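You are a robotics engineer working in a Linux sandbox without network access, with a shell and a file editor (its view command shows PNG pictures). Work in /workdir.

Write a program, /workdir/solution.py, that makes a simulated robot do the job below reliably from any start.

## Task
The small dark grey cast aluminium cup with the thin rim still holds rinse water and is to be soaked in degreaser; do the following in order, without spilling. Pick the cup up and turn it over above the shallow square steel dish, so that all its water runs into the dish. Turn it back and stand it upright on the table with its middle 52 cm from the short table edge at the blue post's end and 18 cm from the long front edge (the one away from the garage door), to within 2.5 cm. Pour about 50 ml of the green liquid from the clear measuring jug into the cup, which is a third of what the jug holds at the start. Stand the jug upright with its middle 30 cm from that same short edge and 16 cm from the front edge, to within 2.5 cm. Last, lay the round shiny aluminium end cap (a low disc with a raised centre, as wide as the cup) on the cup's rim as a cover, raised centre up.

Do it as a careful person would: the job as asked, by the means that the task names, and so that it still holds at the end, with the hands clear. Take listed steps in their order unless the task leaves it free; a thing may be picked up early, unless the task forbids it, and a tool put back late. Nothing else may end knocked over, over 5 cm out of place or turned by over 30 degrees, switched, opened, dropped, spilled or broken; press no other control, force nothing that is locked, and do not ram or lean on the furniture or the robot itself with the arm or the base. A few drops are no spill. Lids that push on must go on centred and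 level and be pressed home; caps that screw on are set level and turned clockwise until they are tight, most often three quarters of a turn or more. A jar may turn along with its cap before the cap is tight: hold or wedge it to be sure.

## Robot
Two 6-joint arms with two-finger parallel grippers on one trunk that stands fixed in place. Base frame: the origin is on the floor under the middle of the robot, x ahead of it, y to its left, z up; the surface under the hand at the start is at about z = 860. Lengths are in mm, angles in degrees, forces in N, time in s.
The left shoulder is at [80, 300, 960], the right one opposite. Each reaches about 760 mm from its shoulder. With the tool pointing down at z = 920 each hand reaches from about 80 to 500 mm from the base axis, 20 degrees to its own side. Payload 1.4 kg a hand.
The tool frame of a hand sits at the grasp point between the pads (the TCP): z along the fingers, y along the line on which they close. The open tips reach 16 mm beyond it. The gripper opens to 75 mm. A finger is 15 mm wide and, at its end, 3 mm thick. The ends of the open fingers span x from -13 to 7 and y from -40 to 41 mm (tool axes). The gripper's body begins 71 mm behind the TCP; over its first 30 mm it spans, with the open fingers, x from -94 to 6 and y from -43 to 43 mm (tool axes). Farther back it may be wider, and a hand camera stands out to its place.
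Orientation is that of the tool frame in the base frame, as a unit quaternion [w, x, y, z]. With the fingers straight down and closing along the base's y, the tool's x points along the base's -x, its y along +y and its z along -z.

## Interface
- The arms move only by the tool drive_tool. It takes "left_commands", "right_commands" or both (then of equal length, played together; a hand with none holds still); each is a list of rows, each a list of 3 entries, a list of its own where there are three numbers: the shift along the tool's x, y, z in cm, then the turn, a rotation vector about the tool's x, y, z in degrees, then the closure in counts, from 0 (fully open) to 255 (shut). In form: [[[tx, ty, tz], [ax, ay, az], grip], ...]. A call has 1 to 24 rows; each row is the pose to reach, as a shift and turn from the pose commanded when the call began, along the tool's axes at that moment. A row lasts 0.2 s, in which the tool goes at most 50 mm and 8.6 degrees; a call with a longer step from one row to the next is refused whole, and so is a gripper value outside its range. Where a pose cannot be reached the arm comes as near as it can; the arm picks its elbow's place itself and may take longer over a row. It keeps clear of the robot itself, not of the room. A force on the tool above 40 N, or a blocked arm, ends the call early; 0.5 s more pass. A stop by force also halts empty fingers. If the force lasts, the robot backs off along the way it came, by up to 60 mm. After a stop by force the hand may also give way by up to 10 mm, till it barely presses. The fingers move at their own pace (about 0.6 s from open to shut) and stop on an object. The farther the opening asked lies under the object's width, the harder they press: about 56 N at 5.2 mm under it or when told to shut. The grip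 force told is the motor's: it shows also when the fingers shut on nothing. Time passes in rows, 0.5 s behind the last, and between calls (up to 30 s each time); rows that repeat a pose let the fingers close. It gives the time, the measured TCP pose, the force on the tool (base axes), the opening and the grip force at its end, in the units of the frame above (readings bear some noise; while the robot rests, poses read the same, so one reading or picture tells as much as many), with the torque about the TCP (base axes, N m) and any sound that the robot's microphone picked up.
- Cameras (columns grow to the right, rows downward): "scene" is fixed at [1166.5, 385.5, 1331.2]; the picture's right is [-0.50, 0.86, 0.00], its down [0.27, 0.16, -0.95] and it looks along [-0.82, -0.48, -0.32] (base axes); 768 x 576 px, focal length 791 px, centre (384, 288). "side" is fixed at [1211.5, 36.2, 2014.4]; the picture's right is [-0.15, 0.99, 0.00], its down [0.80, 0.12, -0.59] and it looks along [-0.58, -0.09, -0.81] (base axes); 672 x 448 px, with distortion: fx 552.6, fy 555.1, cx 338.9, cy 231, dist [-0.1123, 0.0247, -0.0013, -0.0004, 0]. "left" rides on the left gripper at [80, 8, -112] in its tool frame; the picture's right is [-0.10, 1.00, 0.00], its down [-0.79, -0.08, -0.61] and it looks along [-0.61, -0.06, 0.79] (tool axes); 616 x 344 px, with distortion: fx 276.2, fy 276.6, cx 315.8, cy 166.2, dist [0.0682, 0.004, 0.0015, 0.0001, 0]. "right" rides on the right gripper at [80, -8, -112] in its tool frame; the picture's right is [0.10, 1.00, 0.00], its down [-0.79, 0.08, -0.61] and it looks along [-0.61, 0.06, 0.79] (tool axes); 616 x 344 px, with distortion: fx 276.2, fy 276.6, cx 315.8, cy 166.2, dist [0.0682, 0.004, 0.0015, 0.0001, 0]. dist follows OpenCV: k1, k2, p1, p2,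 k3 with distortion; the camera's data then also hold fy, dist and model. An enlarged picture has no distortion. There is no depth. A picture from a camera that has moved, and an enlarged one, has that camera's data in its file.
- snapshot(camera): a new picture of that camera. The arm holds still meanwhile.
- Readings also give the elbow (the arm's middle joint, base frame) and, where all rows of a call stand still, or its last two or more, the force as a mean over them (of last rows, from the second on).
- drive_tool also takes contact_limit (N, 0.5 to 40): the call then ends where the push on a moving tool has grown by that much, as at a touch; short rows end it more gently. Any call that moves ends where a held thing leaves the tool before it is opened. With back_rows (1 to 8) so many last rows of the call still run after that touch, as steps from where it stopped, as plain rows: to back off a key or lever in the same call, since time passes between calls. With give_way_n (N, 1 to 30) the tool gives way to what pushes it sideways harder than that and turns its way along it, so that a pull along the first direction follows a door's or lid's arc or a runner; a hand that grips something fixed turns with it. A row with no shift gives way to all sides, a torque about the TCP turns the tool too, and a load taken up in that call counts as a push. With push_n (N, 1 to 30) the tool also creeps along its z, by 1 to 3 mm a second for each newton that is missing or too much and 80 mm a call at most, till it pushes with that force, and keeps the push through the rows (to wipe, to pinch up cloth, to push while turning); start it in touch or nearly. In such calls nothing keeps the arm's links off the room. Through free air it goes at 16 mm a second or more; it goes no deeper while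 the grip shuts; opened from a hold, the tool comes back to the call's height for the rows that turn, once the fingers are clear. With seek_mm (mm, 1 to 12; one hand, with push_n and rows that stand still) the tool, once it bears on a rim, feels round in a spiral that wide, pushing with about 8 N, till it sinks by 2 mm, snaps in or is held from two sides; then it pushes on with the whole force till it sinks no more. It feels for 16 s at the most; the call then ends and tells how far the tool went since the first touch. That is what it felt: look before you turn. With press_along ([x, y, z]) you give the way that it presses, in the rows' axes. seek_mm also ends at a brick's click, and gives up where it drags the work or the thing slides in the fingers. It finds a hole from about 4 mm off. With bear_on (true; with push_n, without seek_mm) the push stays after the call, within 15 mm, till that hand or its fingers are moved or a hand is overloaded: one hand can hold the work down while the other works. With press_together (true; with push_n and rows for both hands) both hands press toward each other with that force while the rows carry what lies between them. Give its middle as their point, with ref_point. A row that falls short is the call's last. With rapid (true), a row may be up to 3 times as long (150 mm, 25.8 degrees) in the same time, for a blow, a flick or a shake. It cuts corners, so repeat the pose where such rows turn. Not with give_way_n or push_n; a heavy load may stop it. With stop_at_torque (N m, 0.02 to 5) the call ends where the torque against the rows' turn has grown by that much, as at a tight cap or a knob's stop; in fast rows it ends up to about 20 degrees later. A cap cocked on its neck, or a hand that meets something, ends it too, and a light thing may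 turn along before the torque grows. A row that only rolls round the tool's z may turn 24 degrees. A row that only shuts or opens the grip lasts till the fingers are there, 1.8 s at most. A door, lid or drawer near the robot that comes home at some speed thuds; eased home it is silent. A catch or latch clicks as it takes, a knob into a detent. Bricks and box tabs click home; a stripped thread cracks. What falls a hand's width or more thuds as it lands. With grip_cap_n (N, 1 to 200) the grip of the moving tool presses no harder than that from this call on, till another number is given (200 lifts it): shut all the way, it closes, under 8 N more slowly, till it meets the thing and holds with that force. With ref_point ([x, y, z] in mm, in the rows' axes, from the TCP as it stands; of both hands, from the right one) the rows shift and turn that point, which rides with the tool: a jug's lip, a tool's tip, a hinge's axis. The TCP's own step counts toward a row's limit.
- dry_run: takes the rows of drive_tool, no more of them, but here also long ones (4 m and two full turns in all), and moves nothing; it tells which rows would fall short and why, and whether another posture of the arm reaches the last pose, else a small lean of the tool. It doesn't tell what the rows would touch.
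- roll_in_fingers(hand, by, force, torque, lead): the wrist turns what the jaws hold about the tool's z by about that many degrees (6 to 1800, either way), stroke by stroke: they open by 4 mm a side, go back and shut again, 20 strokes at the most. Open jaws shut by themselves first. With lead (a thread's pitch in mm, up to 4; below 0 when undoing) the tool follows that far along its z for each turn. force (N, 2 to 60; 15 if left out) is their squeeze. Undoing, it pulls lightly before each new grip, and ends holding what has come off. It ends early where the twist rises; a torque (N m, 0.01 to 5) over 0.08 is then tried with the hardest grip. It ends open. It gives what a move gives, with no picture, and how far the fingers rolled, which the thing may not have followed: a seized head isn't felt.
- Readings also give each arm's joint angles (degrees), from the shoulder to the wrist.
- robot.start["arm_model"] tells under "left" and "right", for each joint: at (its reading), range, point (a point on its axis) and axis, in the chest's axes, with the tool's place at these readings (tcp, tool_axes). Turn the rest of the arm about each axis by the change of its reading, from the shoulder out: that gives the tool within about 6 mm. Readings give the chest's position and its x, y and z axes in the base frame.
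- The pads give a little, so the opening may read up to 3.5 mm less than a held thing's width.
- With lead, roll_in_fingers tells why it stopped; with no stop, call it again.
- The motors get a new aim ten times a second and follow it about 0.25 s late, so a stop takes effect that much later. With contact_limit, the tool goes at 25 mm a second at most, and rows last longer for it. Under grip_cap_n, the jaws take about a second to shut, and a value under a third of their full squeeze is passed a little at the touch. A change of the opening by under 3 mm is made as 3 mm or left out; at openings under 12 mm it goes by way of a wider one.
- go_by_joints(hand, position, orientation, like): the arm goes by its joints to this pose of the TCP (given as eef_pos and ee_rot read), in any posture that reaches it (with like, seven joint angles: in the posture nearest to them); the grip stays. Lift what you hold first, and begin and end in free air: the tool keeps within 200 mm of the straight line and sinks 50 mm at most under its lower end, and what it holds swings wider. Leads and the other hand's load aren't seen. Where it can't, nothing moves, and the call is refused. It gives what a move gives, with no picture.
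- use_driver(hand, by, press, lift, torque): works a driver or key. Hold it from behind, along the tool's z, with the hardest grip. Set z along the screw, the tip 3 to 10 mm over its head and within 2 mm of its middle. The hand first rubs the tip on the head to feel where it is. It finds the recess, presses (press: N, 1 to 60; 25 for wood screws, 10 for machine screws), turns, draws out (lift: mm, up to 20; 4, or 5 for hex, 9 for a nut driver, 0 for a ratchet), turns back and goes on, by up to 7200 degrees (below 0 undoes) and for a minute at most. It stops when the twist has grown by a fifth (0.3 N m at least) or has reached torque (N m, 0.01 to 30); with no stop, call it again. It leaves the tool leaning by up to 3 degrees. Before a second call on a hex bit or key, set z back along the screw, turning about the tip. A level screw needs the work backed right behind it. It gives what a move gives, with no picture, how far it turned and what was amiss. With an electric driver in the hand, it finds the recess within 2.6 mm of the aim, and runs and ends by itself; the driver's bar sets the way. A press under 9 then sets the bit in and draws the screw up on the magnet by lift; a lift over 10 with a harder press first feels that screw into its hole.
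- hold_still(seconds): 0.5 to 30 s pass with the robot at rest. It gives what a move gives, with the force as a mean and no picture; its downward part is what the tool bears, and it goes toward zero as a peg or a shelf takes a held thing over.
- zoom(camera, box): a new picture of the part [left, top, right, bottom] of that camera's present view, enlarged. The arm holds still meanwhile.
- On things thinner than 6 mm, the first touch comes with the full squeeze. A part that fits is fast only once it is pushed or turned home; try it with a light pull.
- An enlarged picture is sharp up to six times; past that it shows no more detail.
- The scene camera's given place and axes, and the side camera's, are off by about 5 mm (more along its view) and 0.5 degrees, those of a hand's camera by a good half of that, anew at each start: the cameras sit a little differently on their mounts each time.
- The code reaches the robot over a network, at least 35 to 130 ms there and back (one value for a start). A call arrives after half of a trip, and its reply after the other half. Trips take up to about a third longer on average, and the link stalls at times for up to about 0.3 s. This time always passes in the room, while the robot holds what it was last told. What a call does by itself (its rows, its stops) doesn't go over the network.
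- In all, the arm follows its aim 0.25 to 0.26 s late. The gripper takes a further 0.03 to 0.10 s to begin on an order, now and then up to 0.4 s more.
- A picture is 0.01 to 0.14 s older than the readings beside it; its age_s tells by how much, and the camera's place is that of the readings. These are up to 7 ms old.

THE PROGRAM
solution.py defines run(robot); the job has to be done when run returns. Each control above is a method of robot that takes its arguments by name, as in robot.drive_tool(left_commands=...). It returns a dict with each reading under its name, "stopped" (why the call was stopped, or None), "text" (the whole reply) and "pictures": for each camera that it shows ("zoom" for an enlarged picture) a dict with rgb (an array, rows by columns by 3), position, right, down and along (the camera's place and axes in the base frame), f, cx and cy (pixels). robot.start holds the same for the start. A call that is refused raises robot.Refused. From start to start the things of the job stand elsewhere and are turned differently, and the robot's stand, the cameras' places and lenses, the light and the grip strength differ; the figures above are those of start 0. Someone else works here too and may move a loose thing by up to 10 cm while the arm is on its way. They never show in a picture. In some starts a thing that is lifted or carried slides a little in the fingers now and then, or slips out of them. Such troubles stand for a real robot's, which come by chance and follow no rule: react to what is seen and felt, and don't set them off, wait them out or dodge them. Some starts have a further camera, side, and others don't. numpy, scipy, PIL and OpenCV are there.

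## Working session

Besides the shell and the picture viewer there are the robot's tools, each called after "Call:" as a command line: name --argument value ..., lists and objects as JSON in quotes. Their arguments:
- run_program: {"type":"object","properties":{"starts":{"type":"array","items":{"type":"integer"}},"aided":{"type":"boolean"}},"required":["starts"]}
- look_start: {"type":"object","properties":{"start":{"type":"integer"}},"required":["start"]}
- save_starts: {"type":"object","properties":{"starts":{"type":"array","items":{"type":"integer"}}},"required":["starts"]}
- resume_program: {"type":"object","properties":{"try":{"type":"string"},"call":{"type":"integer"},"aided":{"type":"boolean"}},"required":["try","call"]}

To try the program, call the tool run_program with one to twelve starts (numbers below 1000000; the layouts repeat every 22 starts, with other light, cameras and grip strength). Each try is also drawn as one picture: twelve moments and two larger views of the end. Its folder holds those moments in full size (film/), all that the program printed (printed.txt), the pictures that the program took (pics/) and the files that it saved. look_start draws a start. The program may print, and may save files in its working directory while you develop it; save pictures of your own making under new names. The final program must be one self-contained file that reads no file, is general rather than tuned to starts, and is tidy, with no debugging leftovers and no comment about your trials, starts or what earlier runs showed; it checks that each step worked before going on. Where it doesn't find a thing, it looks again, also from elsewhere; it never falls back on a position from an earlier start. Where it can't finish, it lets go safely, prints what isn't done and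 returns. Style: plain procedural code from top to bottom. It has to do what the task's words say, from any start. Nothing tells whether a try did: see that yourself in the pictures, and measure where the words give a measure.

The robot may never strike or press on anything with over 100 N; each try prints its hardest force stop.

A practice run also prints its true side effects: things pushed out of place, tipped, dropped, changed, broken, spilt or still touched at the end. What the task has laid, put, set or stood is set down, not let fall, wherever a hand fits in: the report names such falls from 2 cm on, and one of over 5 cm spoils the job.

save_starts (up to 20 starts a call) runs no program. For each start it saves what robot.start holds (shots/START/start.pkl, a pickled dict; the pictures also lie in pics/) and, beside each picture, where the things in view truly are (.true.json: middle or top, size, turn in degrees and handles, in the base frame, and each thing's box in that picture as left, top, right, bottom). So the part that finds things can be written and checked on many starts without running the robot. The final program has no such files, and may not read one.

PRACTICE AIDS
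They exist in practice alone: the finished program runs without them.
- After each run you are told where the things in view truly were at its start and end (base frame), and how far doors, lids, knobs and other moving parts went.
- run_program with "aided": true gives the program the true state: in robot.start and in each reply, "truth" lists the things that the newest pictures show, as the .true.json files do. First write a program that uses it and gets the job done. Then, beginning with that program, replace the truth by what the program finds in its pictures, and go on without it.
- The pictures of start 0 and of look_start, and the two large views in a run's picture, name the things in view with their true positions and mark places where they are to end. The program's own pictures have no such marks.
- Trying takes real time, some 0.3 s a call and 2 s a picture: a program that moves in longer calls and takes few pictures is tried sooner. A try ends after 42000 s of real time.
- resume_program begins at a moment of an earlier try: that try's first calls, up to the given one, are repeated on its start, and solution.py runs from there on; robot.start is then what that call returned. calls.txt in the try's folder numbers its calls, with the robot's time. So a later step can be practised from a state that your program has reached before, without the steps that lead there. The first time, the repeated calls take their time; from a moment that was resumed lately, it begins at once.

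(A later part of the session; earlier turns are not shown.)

View /tmp/a.png

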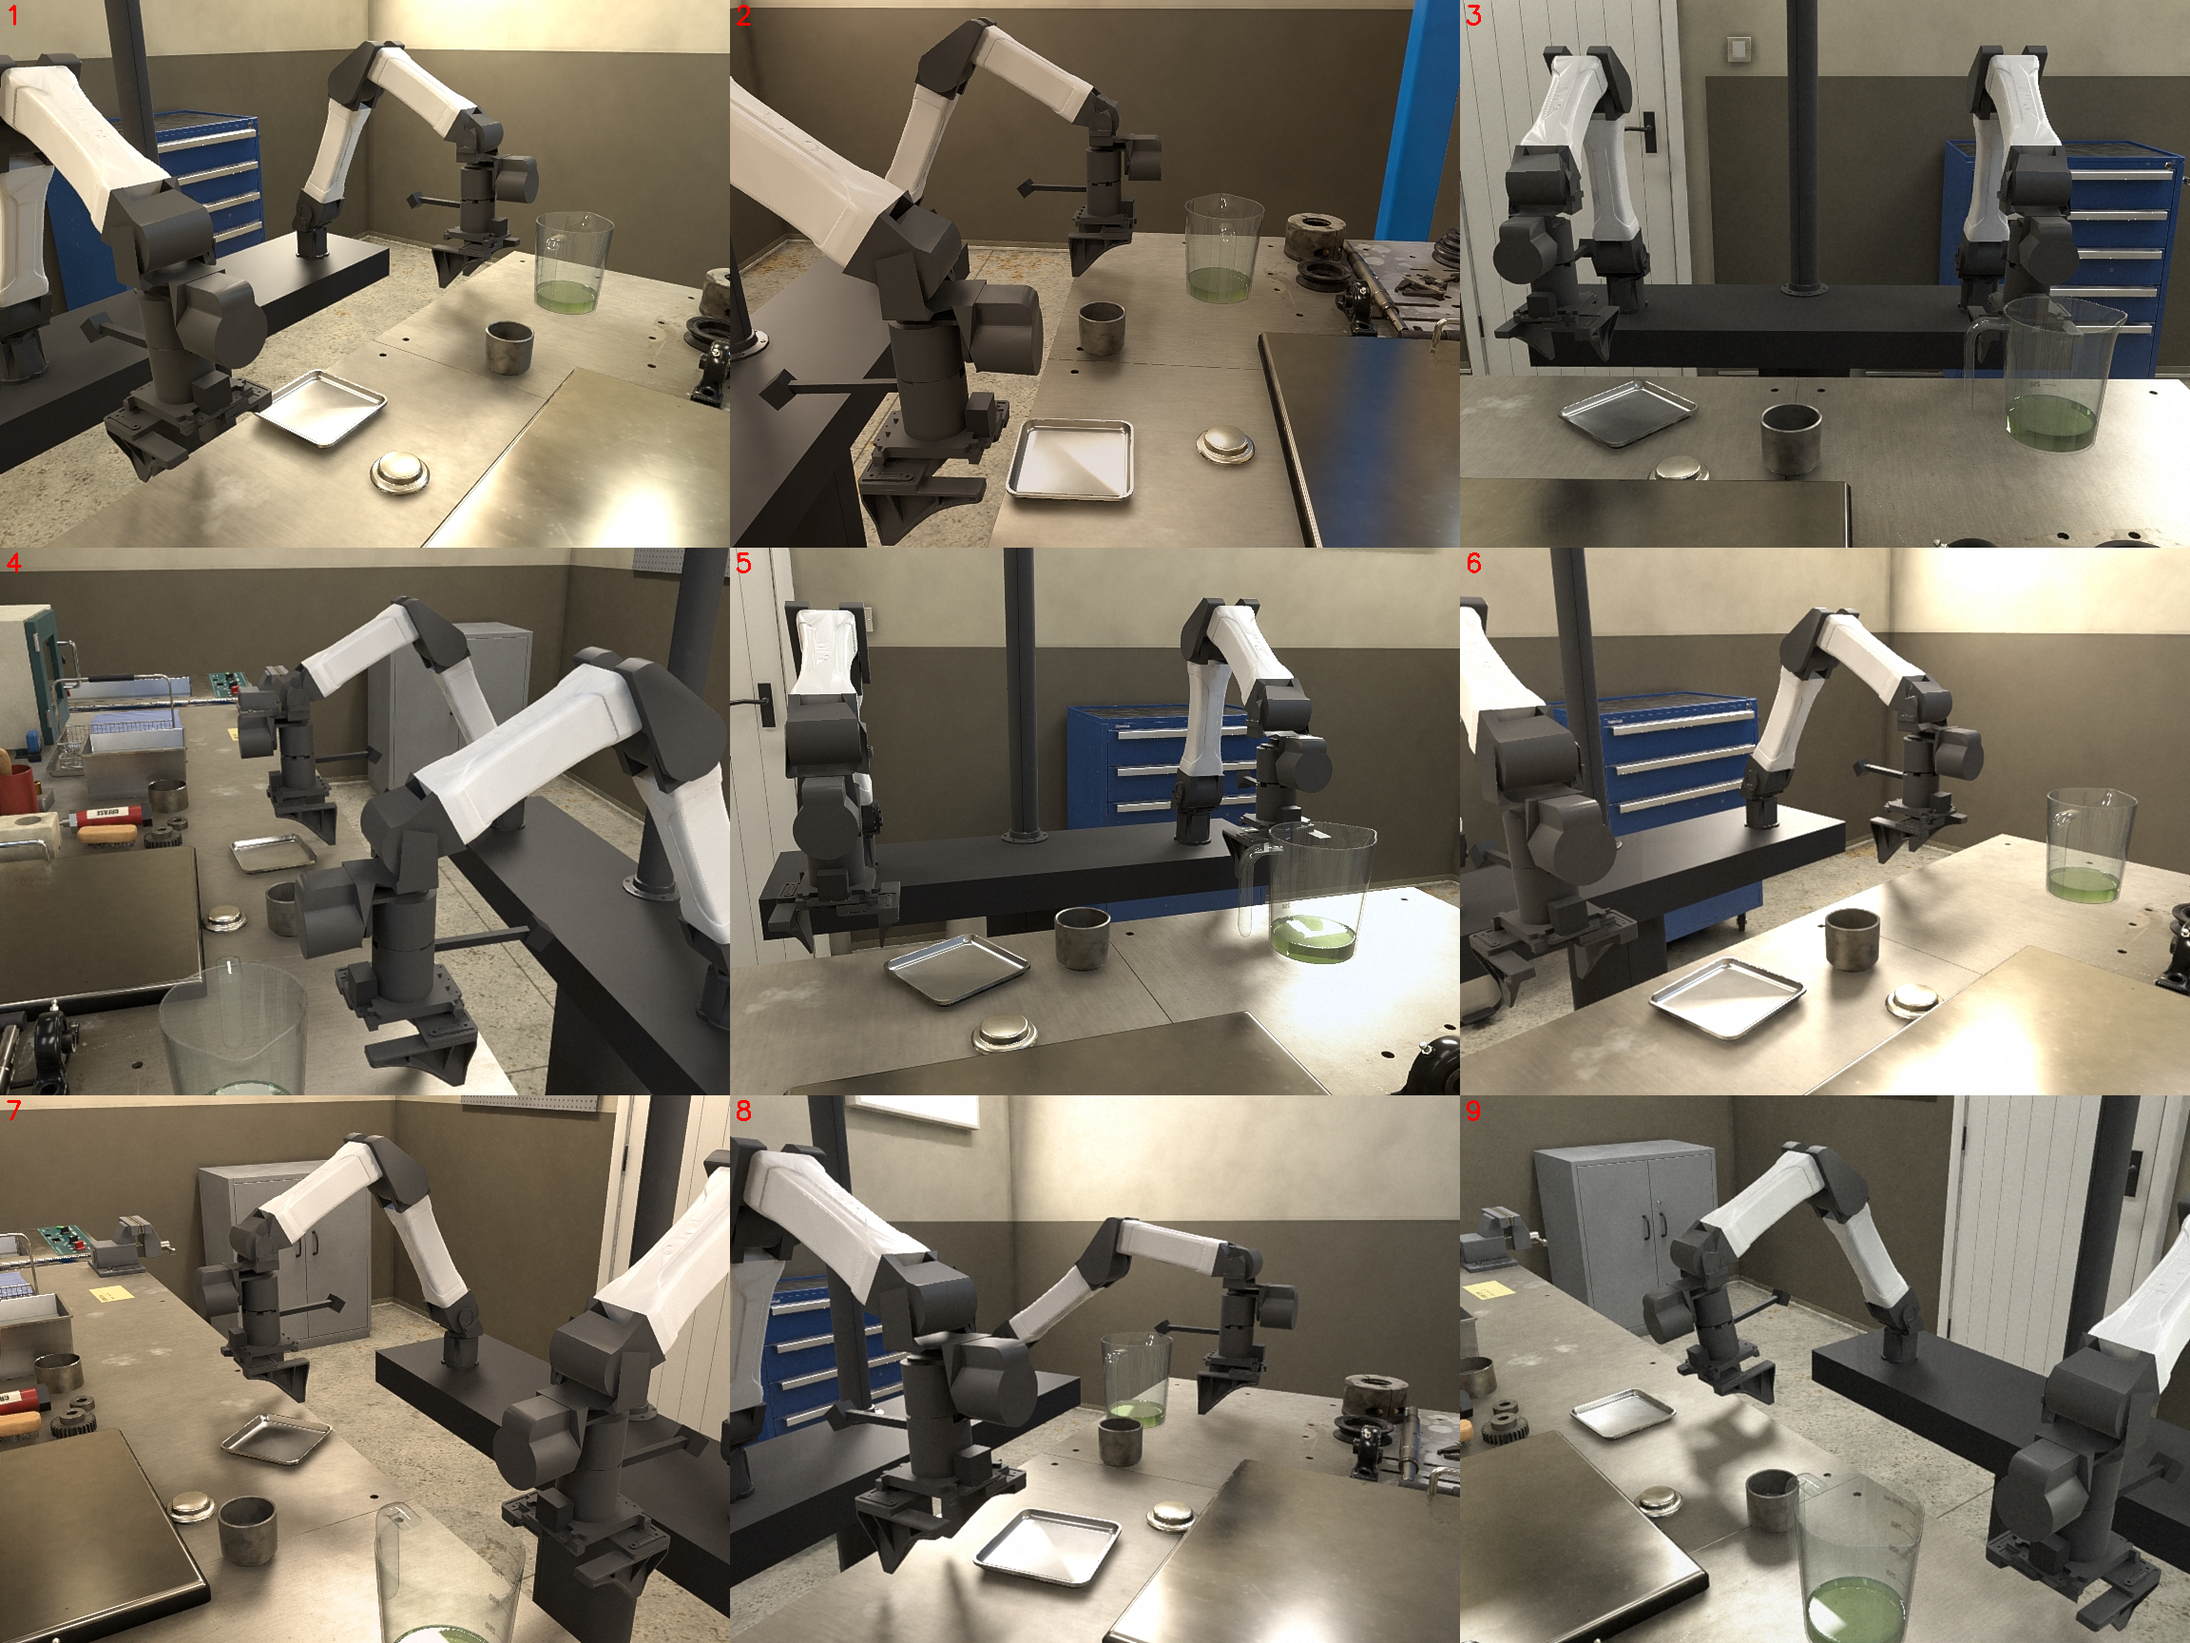

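View /tmp/b.png

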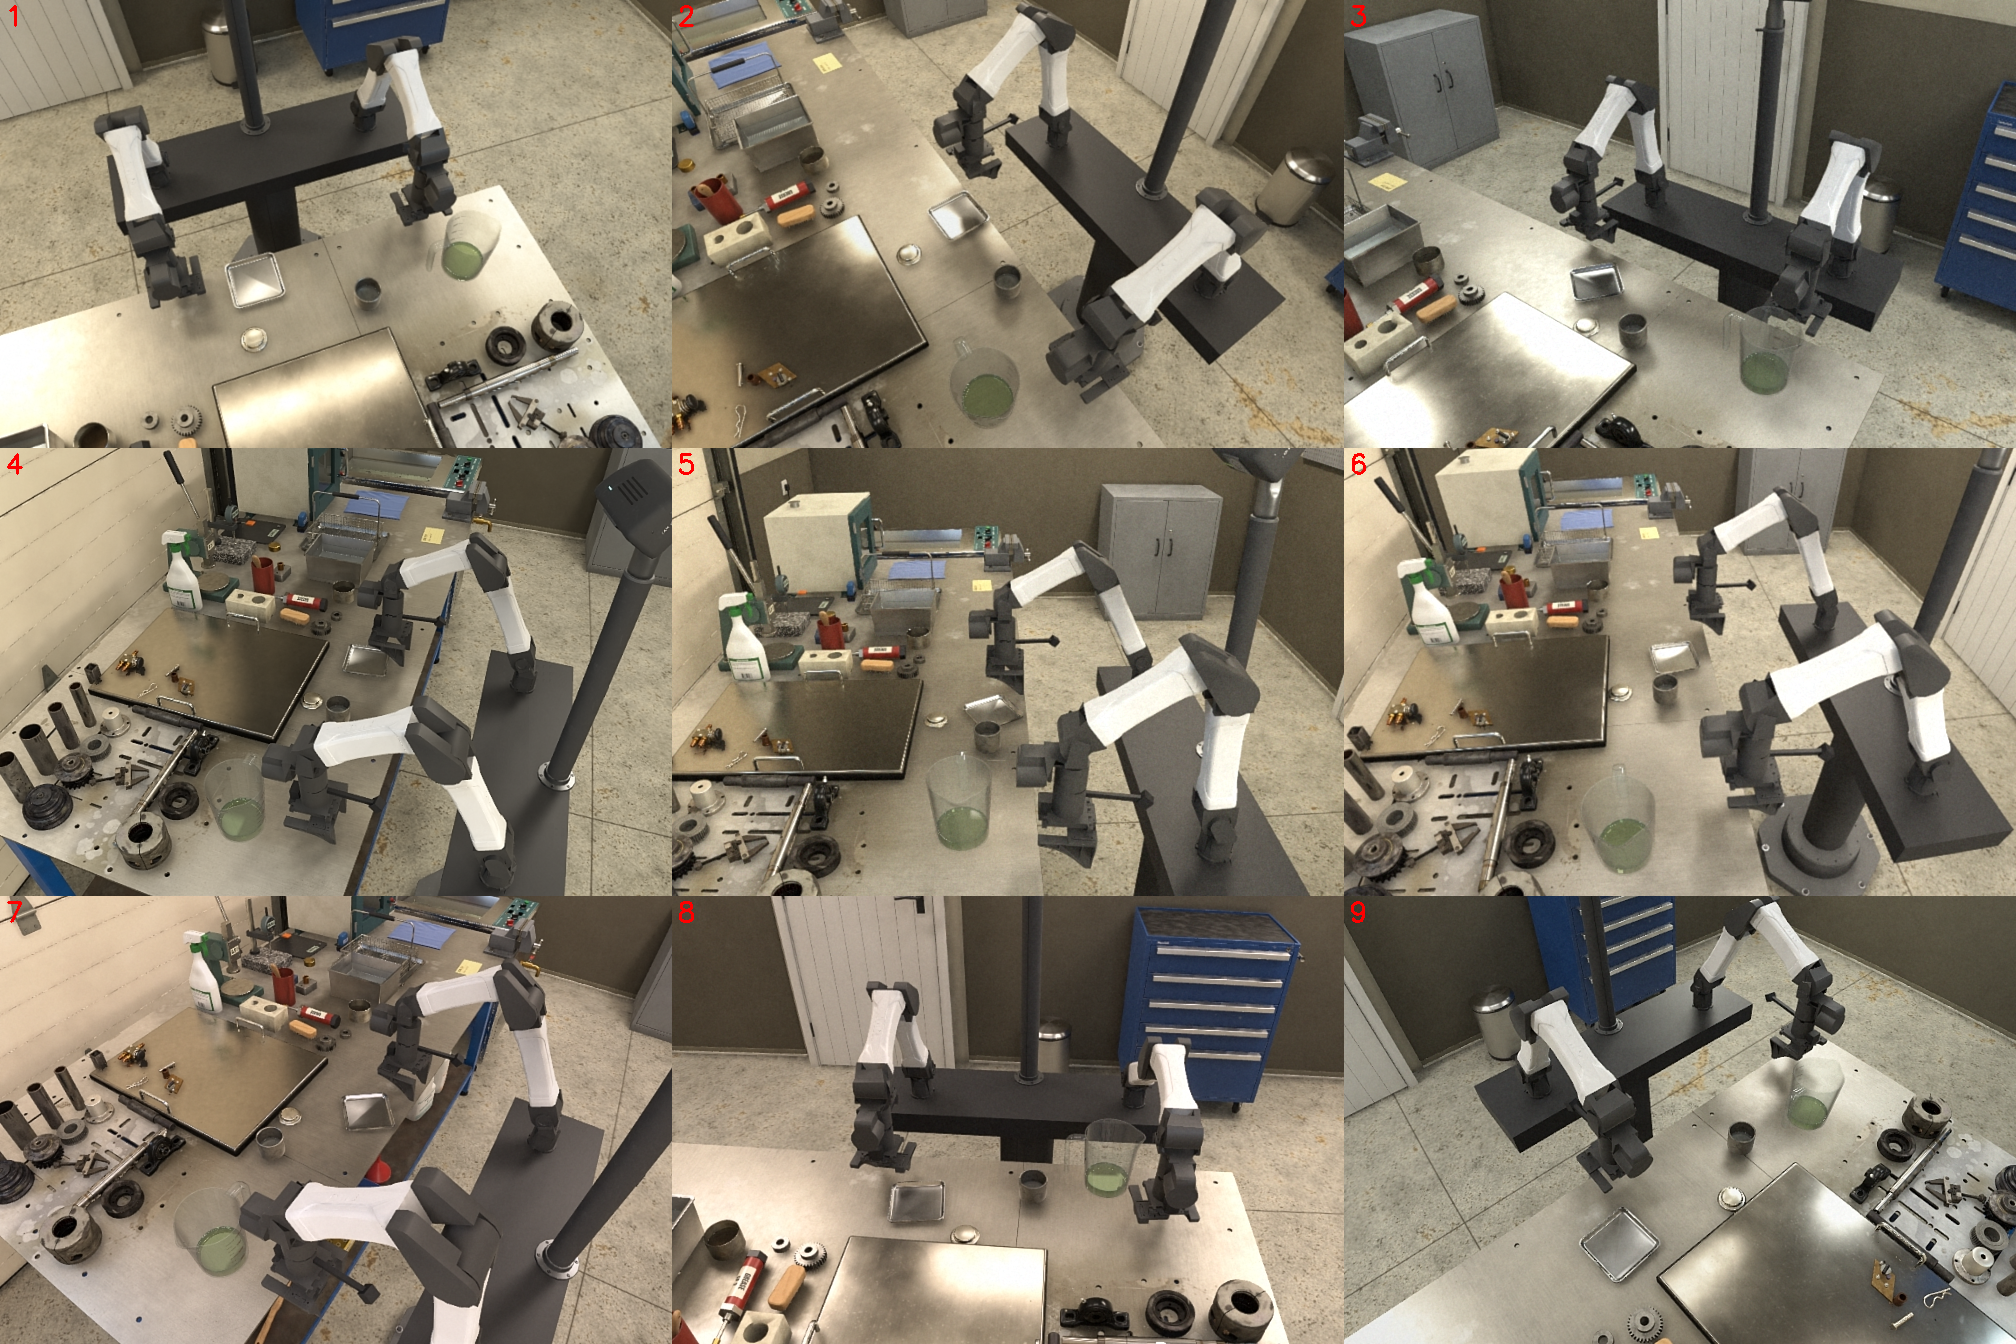

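```bash
cd /workdir; cat > kin.py <<'E'
import numpy as np, pickle
from scipy.spatial.transform import Rotation as Rot
S=pickle.load(open('/workdir/shots/0/start.pkl','rb'))
IDX=[0,1,3,4,5,6]
def rv(v):
    v=np.asarray(v,float); a=np.linalg.norm(v)
    if a<1e-12: return np.eye(3)
    k=v/a; K=np.array([[0,-k[2],k[1]],[k[2],0,-k[0]],[-k[1],k[0],0]])
    return np.eye(3)+np.sin(a)*K+(1-np.cos(a))*K@K
def model(h,S=S):
    m=S['arm_model'][h]; c=np.array(S['chest position'])
    U,_,V=np.linalg.svd(np.array(m['tool_axes']).T)
    ax=np.array(m['axis'])[IDX]; ax/=np.linalg.norm(ax,axis=1)[:,None]
    return dict(at=np.array(m['at'])[IDX],rng=np.array(m['range'])[IDX],pt=np.array(m['point'])[IDX]+c,ax=ax,p=np.array(m['tcp'])+c,R=U@V)
M={h:model(h) for h in ('left','right')}
def fk(m,q,jac=False):
    R=np.eye(3); t=np.zeros(3); A=[];P=[]
    for i in range(6):
        A.append(R@m['ax'][i]); P.append(R@m['pt'][i]+t)
        r=rv(m['ax'][i]*np.radians(q[i]-m['at'][i]))
        t=t+R@(m['pt'][i]-r@m['pt'][i]); R=R@r
    p=R@m['p']+t; Rt=R@m['R']
    if not jac: return p,Rt
    A=np.array(A);P=np.array(P)
    return p,Rt,np.vstack([np.cross(A,p-P).T,A.T*200]),P
def ik(m,p,R,q0,it=60):
    q=np.array(q0,float)
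    for _ in range(it):
        pp,RR,J,_=fk(m,q,True)
        e=np.r_[p-pp,200*Rot.from_matrix(R@RR.T).as_rotvec()]
        if np.linalg.norm(e)<0.05: break
        d=np.degrees(J.T@np.linalg.solve(J@J.T+25*np.eye(6),e))
        d*=min(1,15/np.abs(d).max())
        q=np.clip(q+d,m['rng'][:,0],m['rng'][:,1])
    return q,np.linalg.norm(e),np.minimum(q-m['rng'][:,0],m['rng'][:,1]-q).min()
def Rz(a): return rv([0,0,np.radians(a)])
def Ry(a): return rv([0,np.radians(a),0])
def Rx(a): return rv([np.radians(a),0,0])
DOWN=np.diag([-1.,1,-1])
def tool(az,th,roll=0): return Rz(az)@Ry(-th)@DOWN@Rz(roll)
E
cat > t1.py <<'E'
from kin import *
m=M['right']
for z in (868,900,925,1000):
  for th in (0,30,40,45,50,55,60,70,90):
    ok=[]
    q=m['at'].copy()
    for r in range(250,800,5):
        q,e,mg=ik(m,np.array([60+r,-300,z]),tool(0,th),q)
        if e<0.5: ok.append((r,q.round()))
    print(z,th,ok[0],ok[-1],ok[-5][1])
E
python3 t1.py
```

```text
868 0 (250, array([  0.,  10., 120.,  50.,  90.,   0.])) (465, array([ 0., 65., 30., 85., 90.,  0.])) [ 0. 55. 49. 76. 90.  0.]
868 30 (250, array([  0., -17., 148.,  19.,  90.,   0.])) (600, array([ 0., 74., 14., 62., 90.,  0.])) [ 0. 59. 45. 47. 90.  0.]
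868 40 (250, array([  0., -26., 157.,   8.,  90.,   0.])) (640, array([ 0., 71., 25., 44., 90.,  0.])) [ 0. 59. 47. 33. 90.  0.]
868 45 (250, array([  0., -30., 162.,   3.,  90.,   0.])) (660, array([ 0., 71., 27., 37., 90.,  0.])) [ 0. 61. 48. 27. 90.  0.]
868 50 (250, array([  0., -33., 167.,  -3.,  90.,   0.])) (680, array([ 0., 73., 26., 31., 90.,  0.])) [ 0. 62. 48. 20. 90.  0.]
868 55 (250, array([  0., -37., 171., -10.,  90.,   0.])) (700, array([ 0., 77., 22., 26., 90.,  0.])) [ 0. 64. 47. 14. 90.  0.]
868 60 (260, array([  0., -34., 175., -21.,  90.,   0.])) (715, array([ 0., 77., 26., 17., 90.,  0.])) [ 0. 66. 48.  6. 90.  0.]
868 70 (310, array([  0.,  -5., 175., -60.,  90.,   0.])) (745, array([ 0., 83., 21.,  6., 90.,  0.])) [ 0. 70. 47. -7. 90.  0.]Traceback (most recent call last):
  File "/workdir/t1.py", line 10, in <module>
    print(z,th,ok[0],ok[-1],ok[-5][1])
               ~~^^^
IndexError: list index out of range
```

```bash
cd /workdir; cat > solution.py <<'E'
import numpy as np, pickle
def run(robot):
    print(robot.start.get('truth'))
    print([a for a in dir(robot) if not a.startswith('__')])
    for box in ([340,360,540,576],[240,430,330,525],[160,455,240,515],[100,370,240,445]):
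        r=robot.zoom(camera='scene',box=box)
        print({k:(v if k!='rgb' else v.shape) for k,v in r['pictures']['zoom'].items()}, r['time_s'] if 'time_s' in r else None)
    r=robot.zoom(camera='side',box=[360,230,470,340])
    print(r.keys()); print(r['text'])
    r=robot.drive_tool(left_commands=[[[0,0,-4*k],[0,0,0],0] for k in range(1,5)],right_commands=[[[0,0,-4*k],[0,0,0],0] for k in range(1,5)])
    print(r.keys(),r['pictures'].keys()); print(r['text'])
    r=robot.snapshot(camera='left')
    print(r.keys(),r['pictures'].keys()); print(r['text'])
    r=robot.dry_run(left_commands=[[[0,0,-4*k],[0,0,0],0] for k in range(1,20)])
    print(r)
E
```

```text
(no output)
```

Call:
run_program --starts '[0]' --aided true

```text
start 0: the program ran to its end; ended at 3 s after 8 calls; force stops 0; side effects: none; picture: runs/003_start0/film.png
truly, at the start (base frame, mm): cast filter bowl middle [614.0, -58.0, 888.0], turned 128.0 degrees; square weighing dish middle [522.0, -298.0, 866.0], turned -68.0 degrees; table front strip top [525.0, -320.0, 860.0], turned -90.0 degrees; measuring jug middle [578.0, 94.0, 932.0], turned -90.0 degrees; round bearing end cap middle [640.0, -150.0, 868.0], turned -90.0 degrees; steel spur gear middle [725.0, -455.0, 874.0], turned -90.0 degrees; set-screw shaft collar middle [700.0, -530.0, 867.0], turned -90.0 degrees; dark v-belt sheave middle [804.0, 252.0, 872.0], turned -90.0 degrees; split coupling cover middle [810.0, 376.0, 892.0], turned -90.0 degrees; scrubbing brush middle [815.0, -465.0, 877.0], turned -8.0 degrees
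truly, at the end (base frame, mm): cast filter bowl middle [614.0, -58.0, 888.0], turned 128.0 degrees; square weighing dish middle [522.0, -298.0, 866.0], turned -68.0 degrees; table front strip top [525.0, -320.0, 860.0], turned -90.0 degrees; measuring jug middle [578.0, 94.0, 932.0], turned -90.0 degrees; round bearing end cap middle [640.0, -150.0, 868.0], turned -90.0 degrees; steel spur gear middle [725.0, -455.0, 874.0], turned -90.0 degrees; set-screw shaft collar middle [700.0, -530.0, 867.0], turned -90.0 degrees; dark v-belt sheave middle [804.0, 252.0, 872.0], turned -90.0 degrees; split coupling cover middle [810.0, 376.0, 892.0], turned -90.0 degrees
_ft_torque: [-0.03, -0.04, 0.0]
right_opening: 75.1
right_finger_force: 0.1
right_joint angles: [-0.2, 24.3, 0.0, 67.7, 87.3, 89.7, -0.4]
right_elbow: [188.9, -300.0, 1200.9]
right hand out of reach, approached as far as the arm can: row 4 (row 4: joint 4 at its end (1 is at the shoulder); short by 33.0 mm and 0.0 degrees)
left joints allow a turn about the tool's z of: [120.0, -120.0]
right joints allow a turn about the tool's z of: [120.0, -120.0]
chest position: [-0.1, -0.1, 959.9]
chest axes: [[1.0, 0.0, 0.0], [0.0, 1.0, 0.0], [0.0, 0.0, 1.0]]
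dict_keys(['stopped', 'text', 'taken', 'truth', 'pictures']) dict_keys(['left'])
taken
{'stopped': None, 'text': 'left hand would fall short: row 1, 2, 3, 4, 5, 6, 7, 8, 9, 10, 11, 12, 13, 14, 15, 16, 17, 18, 19 (row 1: joint 4 at its end (1 is at the shoulder); short by 39.0 mm and 0.0 degrees; no clear posture reaches the last pose from here)', 'left hand would fall short': 'row 1, 2, 3, 4, 5, 6, 7, 8, 9, 10, 11, 12, 13, 14, 15, 16, 17, 18, 19 (row 1: joint 4 at its end (1 is at the shoulder); short by 39.0 mm and 0.0 degrees; no clear posture reaches the last pose from here)', 'truth': [{'name': 'cast filter bowl', 'centre': [614.0, -58.0, 888.0], 'size': [64.0, 62.0, 55.0], 'yaw': 128.0, 'tilt': 0, 'foot_top_z': [860.0, 915.0]}, {'name': 'square weighing dish', 'centre': [522.0, -298.0, 866.0], 'size': [120.0, 120.0, 12.0], 'yaw': -68.0, 'tilt': 0, 'foot_top_z': [860.0, 872.0]}, {'name': 'table front strip', 'top': [525.0, -320.0, 860.0], 'size': [1500.0, 250.0], 'yaw': -90.0}, {'name': 'measuring jug', 'centre': [578.0, 94.0, 932.0], 'size': [173.0, 120.0, 145.0], 'yaw': -90.0, 'tilt': 0, 'foot_top_z': [860.0, 1005.0], 'handles': [[578.0, 14.0, 940.0]]}, {'name': 'round bearing end cap', 'centre': [640.0, -150.0, 868.0], 'size': [62.0, 62.0, 16.0], 'yaw': -90.0, 'tilt': 0, 'foot_top_z': [860.0, 876.0]}, {'name': 'steel spur gear', 'centre': [725.0, -455.0, 874.0], 'size': [64.0, 64.0, 28.0], 'yaw': -90.0, 'tilt': 0, 'foot_top_z': [860.0, 888.0]}, {'name': 'set-screw shaft collar', 'centre': [700.0, -530.0, 867.0], 'size': [37.0, 37.0, 14.0], 'yaw': -90.0, 'tilt': 0, 'foot_top_z': [860.0, 874.0]}, {'name': 'dark v-belt sheave', 'centre': [804.0, 252.0, 872.0], 'size': [87.0, 87.0, 24.0], 'yaw': -90.0, 'tilt': 0, 'foot_top_z': [860.0, 884.0]}, {'name': 'split coupling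 cover', 'centre': [810.0, 376.0, 892.0], 'size': [102.0, 102.0, 64.0], 'yaw': -90.0, 'tilt': 0, 'foot_top_z': [860.0, 924.0]}], 'pictures': {}}
```

```bash
cd /workdir; ls runs/003_start0 runs/003_start0/pics; cat runs/003_start0/calls.txt; cut -c1-420 runs/003_start0/printed.txt | head -50; python3 -c "
import cv2,glob,numpy as np
fs=sorted(glob.glob('runs/003_start0/pics/*zoom*.png'))
ims=[cv2.imread(f) for f in fs]
print([i.shape for i in ims])
cv2.imwrite('/tmp/a.png',ims[0])
cv2.imwrite('/tmp/b.png',np.hstack([cv2.resize(i,None,fx=400/i.shape[0],fy=400/i.shape[0],interpolation=cv2.INTER_AREA) for i in ims[1:3]+ims[4:]]))
"
```

```text
runs/003_start0:
calls.txt
film
film.png
pics
printed.txt
solution.py

runs/003_start0/pics:
000_left.json
000_left.png
000_right.json
000_right.png
000_scene.json
000_scene.png
000_side.json
000_side.png
001_zoom.json
001_zoom.png
002_zoom.json
002_zoom.png
003_zoom.json
003_zoom.png
004_zoom.json
004_zoom.png
005_zoom.json
005_zoom.png
007_left.json
007_left.png
1 0.1 s zoom
2 0.3 s zoom
3 0.5 s zoom
4 0.6 s zoom
5 0.8 s zoom
6 2.3 s drive_tool
7 2.5 s snapshot
8 2.6 s dry_run
[{'name': 'cast filter bowl', 'centre': [614.0, -58.0, 888.0], 'size': [64.0, 62.0, 55.0], 'yaw': 128.0, 'tilt': 0, 'foot_top_z': [860.0, 915.0]}, {'name': 'square weighing dish', 'centre': [522.0, -298.0, 866.0], 'size': [120.0, 120.0, 12.0], 'yaw': -68.0, 'tilt': 0, 'foot_top_z': [860.0, 872.0]}, {'name': 'table front strip', 'top': [525.0, -320.0, 860.0], 'size': [1500.0, 250.0], 'yaw': -90.0}, {'name': 'measuring
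['Refused', '_answer', '_n', 'start']
{'position': array([1166.5,  385.5, 1331.2]), 'right': array([-0.5025,  0.8646,  0.    ]), 'down': array([ 0.2733,  0.1589, -0.9487]), 'along': array([-0.8203, -0.4767, -0.3162]), 'f': 2110.1, 'cx': 234.7, 'cy': -192.0, 'age_s': 0.087, 'rgb': (576, 768, 3)} None
{'position': array([1166.5,  385.5, 1331.2]), 'right': array([-0.5025,  0.8646,  0.    ]), 'down': array([ 0.2733,  0.1589, -0.9487]), 'along': array([-0.8203, -0.4767, -0.3162]), 'f': 4797.6, 'cx': 984.3, 'cy': -861.0, 'age_s': 0.076, 'rgb': (576, 768, 3)} None
{'position': array([1166.5,  385.5, 1331.2]), 'right': array([-0.5025,  0.8646,  0.    ]), 'down': array([ 0.2733,  0.1589, -0.9487]), 'along': array([-0.8203, -0.4767, -0.3162]), 'f': 7596.2, 'cx': 2150.4, 'cy': -1603.2, 'age_s': 0.102, 'rgb': (576, 768, 3)} None
{'position': array([1166.5,  385.5, 1331.2]), 'right': array([-0.5025,  0.8646,  0.    ]), 'down': array([ 0.2733,  0.1589, -0.9487]), 'along': array([-0.8203, -0.4767, -0.3162]), 'f': 4340.7, 'cx': 1557.9, 'cy': -367.5, 'age_s': 0.128, 'rgb': (576, 768, 3)} None
dict_keys(['stopped', 'text', '4.04 times; it has an f, cx and cy of its own', 'truth', 'pictures'])
4.04 times; it has an f, cx and cy of its own
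dict_keys(['stopped', 'text', 'time_s', 'left_eef_pos', 'left_ee_rot', 'left_contact_force', 'left_ft_torque', 'left_opening', 'left_finger_force', 'left_joint angles', 'left_elbow', 'left hand out of reach, approached as far as the arm can', 'right_eef_pos', 'right_ee_rot', 'right_contact_force', 'right_ft_torque', 'right_opening', 'right_finger_force', 'right_joint angles', 'right_elbow', 'right hand out of reach, 
time_s: 2.3
left_eef_pos: [395.5, 299.7, 1006.7]
left_ee_rot: [-0.003, 0.005, 1.0, 0.004]
left_contact_force: [-2.0, -0.3, -2.6]
left_ft_torque: [0.02, -0.03, -0.01]
left_opening: 75.1
left_finger_force: 0.1
left_joint angles: [0.3, 25.5, 0.0, 67.2, 87.7, 90.4, -0.3]
left_elbow: [194.1, 299.1, 1198.0]
left hand out of reach, approached as far as the arm can: row 4 (row 4: joint 4 at its end (1 is at the shoulder); short by 39.0 mm and 0.0 degrees)
right_eef_pos: [394.6, -300.7, 1010.8]
right_ee_rot: [0.006, -0.002, 1.0, 0.003]
right_contact_force: [-3.5, 0.0, -2.7]
right_ft_torque: [-0.03, -0.04, 0.0]
right_opening: 75.1
right_finger_force: 0.1
right_joint angles: [-0.2, 24.3, 0.0, 67.7, 87.3, 89.7, -0.4]
right_elbow: [188.9, -300.0, 1200.9]
right hand out of reach, approached as far as the arm can: row 4 (row 4: joint 4 at its end (1 is at the shoulder); short by 33.0 mm and 0.0 degrees)
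left joints allow a turn about the tool's z of: [120.0, -120.0]
right joints allow a turn about the tool's z of: [120.0, -120.0]
chest position: [-0.1, -0.1, 959.9]
chest axes: [[1.0, 0.0, 0.0], [0.0, 1.0, 0.0], [0.0, 0.0, 1.0]]
dict_keys(['stopped', 'text', 'taken', 'truth', 'pictures']) dict_keys(['left'])
taken
{'stopped': None, 'text': 'left hand would fall short: row 1, 2, 3, 4, 5, 6, 7, 8, 9, 10, 11, 12, 13, 14, 15, 16, 17, 18, 19 (row 1: joint 4 at its end (1 is at the shoulder); short by 39.0 mm and 0.0 degrees; no clear posture reaches the last pose from here)', 'left hand would fall short': 'row 1, 2, 3, 4, 5, 6, 7, 8, 9, 10, 11, 12, 13, 14, 15, 16, 17, 18, 19 (row 1: joint 4 at its end (1 is at the shoulder); short 
[(576, 768, 3), (576, 768, 3), (576, 768, 3), (576, 768, 3), (448, 672, 3)]
```

View /tmp/a.png

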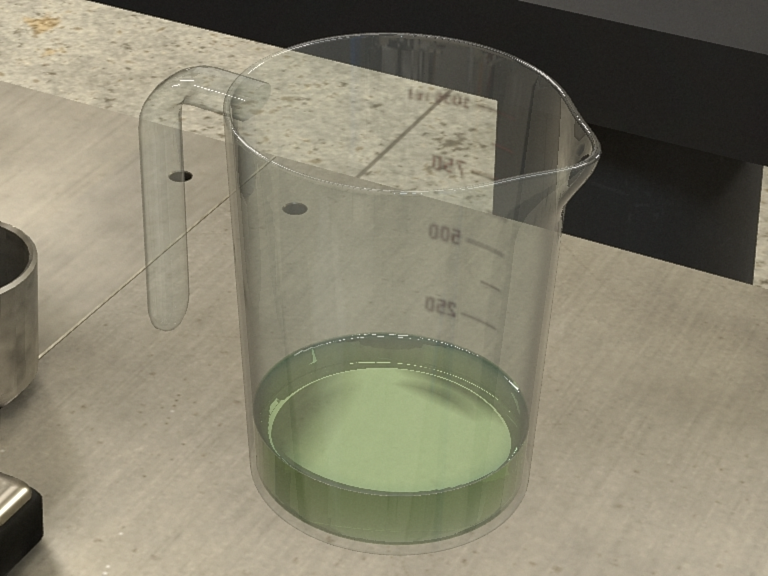

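View /tmp/b.png

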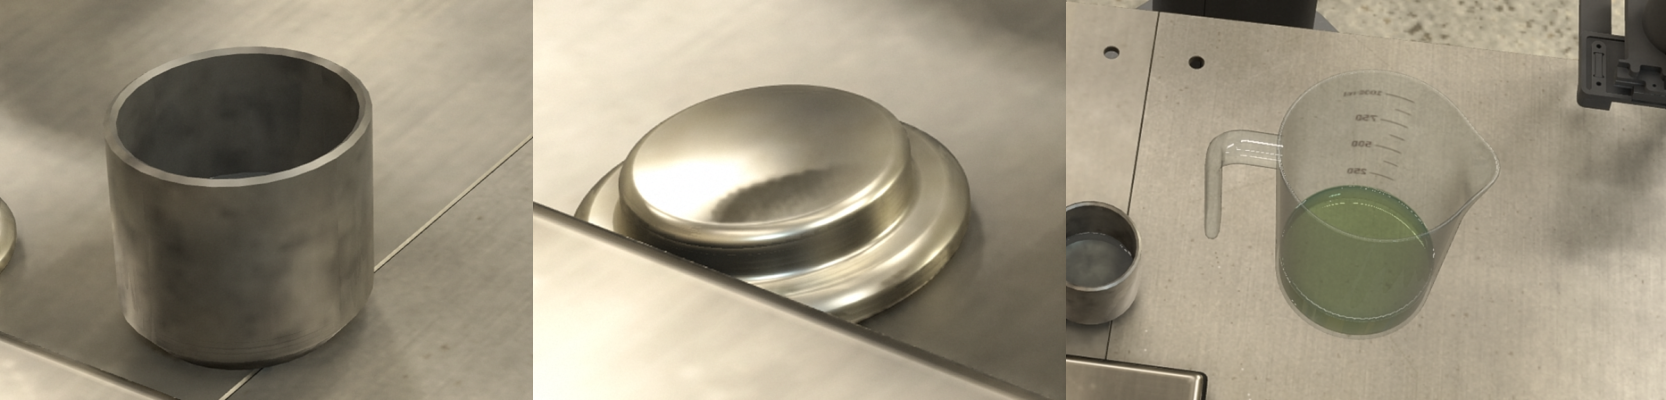

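```bash
mkdir -p /workdir/dev; cd /workdir; cat > dev/base.py <<'E'
import numpy as np, cv2, pickle
from scipy.spatial.transform import Rotation, Slerp
S={}
JOINTS=[0,1,3,4,5,6]
DOWN=np.diag([-1.,1,-1])
def turn(v):
    return cv2.Rodrigues(np.radians(np.asarray(v,float)))[0]
def rotvec(R):
    return np.degrees(Rotation.from_matrix(R).as_rotvec())
def tool(az,th,roll=0): return turn([0,0,az])@turn([0,-th,0])@DOWN@turn([0,0,roll])
def arm_model(start,h):
    m=start['arm_model'][h]; c=np.array(start['chest position'])
    U,_,V=np.linalg.svd(np.array(m['tool_axes']).T)
    ax=np.array(m['axis'])[JOINTS]; ax/=np.linalg.norm(ax,axis=1)[:,None]
    return dict(at=np.array(m['at'])[JOINTS],rng=np.array(m['range'])[JOINTS],pt=np.array(m['point'])[JOINTS]+c,ax=ax,p=np.array(m['tcp'])+c,R=U@V)
def fk(h,q):
    m=S['arm'][h]
    R=np.eye(3); t=np.zeros(3); A=[];P=[]
    for i in range(6):
        A.append(R@m['ax'][i]); P.append(R@m['pt'][i]+t)
        r=turn(m['ax'][i]*(q[i]-m['at'][i]))
        t=t+R@(m['pt'][i]-r@m['pt'][i]); R=R@r
    return R@m['p']+t,R@m['R'],np.array(A),np.array(P)
def ik(h,p,R,q0=None):
    m=S['arm'][h]
    q=np.array(S['q'][h] if q0 is None else q0,float)
    for _ in range(50):
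        pp,RR,A,P=fk(h,q)
        e=np.r_[p-pp,200*cv2.Rodrigues(R@RR.T)[0].ravel()]
        if np.linalg.norm(e)<0.05: break
        J=np.vstack([np.cross(A,pp-P).T,A.T*200])
        d=np.degrees(J.T@np.linalg.solve(J@J.T+25*np.eye(6),e))
        q=np.clip(q+d*min(1,15/np.abs(d).max()),m['rng'][:,0],m['rng'][:,1])
    return q,np.linalg.norm(e)
def note(r):
    if 'time_s' in r:
        S['read']=r
        for h in ('left','right'):
            S['q'][h]=np.array(r[h+'_joint angles'])[JOINTS]
    if 'truth' in r:
        for t in r['truth']: S['truth'][t['name']]=t
    return r
def pose(h):
    r=S['read']; w,x,y,z=r[h+'_ee_rot']
    return np.array(r[h+'_eef_pos']),Rotation.from_quat([x,y,z,w]).as_matrix()
def setup(robot):
    S.update(robot=robot,q={},truth={},log=[],grip=dict(left=0,right=0),arm={h:arm_model(robot.start,h) for h in ('left','right')})
    note(robot.start)
    S['cmd']={h:pose(h) for h in ('left','right')}
def play(paths,**kw):
    n=max(len(p) for p in paths.values())
    paths={h:list(p)+[p[-1]]*(n-len(p)) for h,p in paths.items()}
    for k in range(0,n,24):
        args={}
        for h,path in paths.items():
            p0,R0=S['cmd'][h]
            args[h+'_commands']=[[(R0.T@(p-p0)/10).tolist(),rotvec(R0.T@R).tolist(),int(S['grip'][h])] for p,R in path[k:k+24]]
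            S['cmd'][h]=path[k:k+24][-1]
        r=note(S['robot'].drive_tool(**args,**kw))
        odd=[f'{a}: {b}' for a,b in r.items() if 'reach' in a or 'short' in a or 'sound' in a or 'heard' in a]
        if odd: print('  !',odd)
        if r['stopped']:
            print('  stopped',r['stopped'])
            for h in paths: S['cmd'][h]=pose(h)
            return r
    return r
def line(a,b,mm=30,deg=6):
    d=b[0]-a[0]; w=rotvec(b[1]@a[1].T)
    n=max(1,int(np.ceil(1.5*max(np.linalg.norm(d)/mm,np.linalg.norm(w)/deg))))
    s=np.arange(1,n+1)/n; s=s*s*(3-2*s)
    return [(a[0]+d*t,turn(w*t)@a[1]) for t in s]
def move(h,p,R,mm=30,deg=6,**kw):
    return play({h:line(S['cmd'][h],(np.asarray(p,float),R),mm,deg)},**kw)
def show(h,tag=''):
    p,R=pose(h); pc,Rc=S['cmd'][h]; r=S['read']
    print(tag,h,'t',r['time_s'],'pos',p,'err',(p-pc).round(1),rotvec(R@Rc.T).round(1),'q',S['q'][h],'F',r[h+'_contact_force'],'T',r[h+'_ft_torque'],'open',r[h+'_opening'],r[h+'_finger_force'])
def snap(cam,tag='',box=None):
    r=S['robot'].snapshot(camera=cam) if box is None else S['robot'].zoom(camera=cam,box=[int(b) for b in box])
    note(r); pic=r['pictures'][cam if box is None else 'zoom']
    S['log'].append(dict(tag=tag,cam=cam,box=box,pic=pic,truth=r.get('truth'),read={k:v for k,v in S['read'].items() if k not in('pictures','text','truth','arm_model')}))
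    return pic
def project(c,P):
    d=np.asarray(P,float)-c['position']
    z=d@c['along']; x=d@c['right']/z; y=d@c['down']/z
    if 'dist' in c:
        k1,k2,p1,p2,k3=c['dist']; r2=x*x+y*y; g=1+r2*(k1+r2*(k2+r2*k3))
        x,y=x*g+2*p1*x*y+p2*(r2+2*x*x),y*g+p1*(r2+2*y*y)+2*p2*x*y
    return np.stack([c['cx']+c['f']*x,c['cy']+c.get('fy',c['f'])*y],-1)
def zoom_at(cam,c,P,rad,tag=''):
    uv=project(c,P); s=rad*c['f']/((np.asarray(P)-c['position'])@c['along'])
    H,W=c['rgb'].shape[:2]
    box=[max(0,uv[0]-s),max(0,uv[1]-s),min(W,uv[0]+s),min(H,uv[1]+s)]
    if box[2]-box[0]<10 or box[3]-box[1]<10: return None
    return snap(cam,tag,box)
def dump():
    pickle.dump(dict(log=S['log'],truth=S['truth'],start={k:v for k,v in S['robot'].start.items()}),open('log.pkl','wb'))
def true(n): return np.array(S['truth'][n].get('centre',S['truth'][n].get('top')))
CUP,DISH,JUG,CAP,TAB='cast filter bowl','square weighing dish','measuring jug','round bearing end cap','table front strip'
def rise():
    paths={}
    for h in ('left','right'):
        p,R=S['cmd'][h]
        a=(np.array([p[0],p[1],980]),R); b=(np.array([p[0],p[1],1090]),tool(0,30))
        paths[h]=line((p,R),a)+line(a,b)
    play(paths)
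E
cat > dev/e1.py <<'E'
def run(robot):
    setup(robot)
    try:
        rise(); show('left'); show('right')
        for (x,y,z,az,th) in [(330,300,1100,0,28),(330,200,1090,-20,25),(420,200,1050,-15,12),(520,300,1040,0,10)]:
            play({h:line(S['cmd'][h],(np.array([x,y*s,z]),tool(az*s,th))) for h,s in (('left',1),('right',-1))})
            for h in ('left','right'):
                show(h); snap(h,'survey')
        c=snap('scene'); snap('side')
        for h in ('left','right'): zoom_at('scene',c,pose(h)[0]+[20,0,60],130,'hand')
    finally: dump()
E
cat dev/base.py dev/e1.py > solution.py
```

```text
(no output)
```

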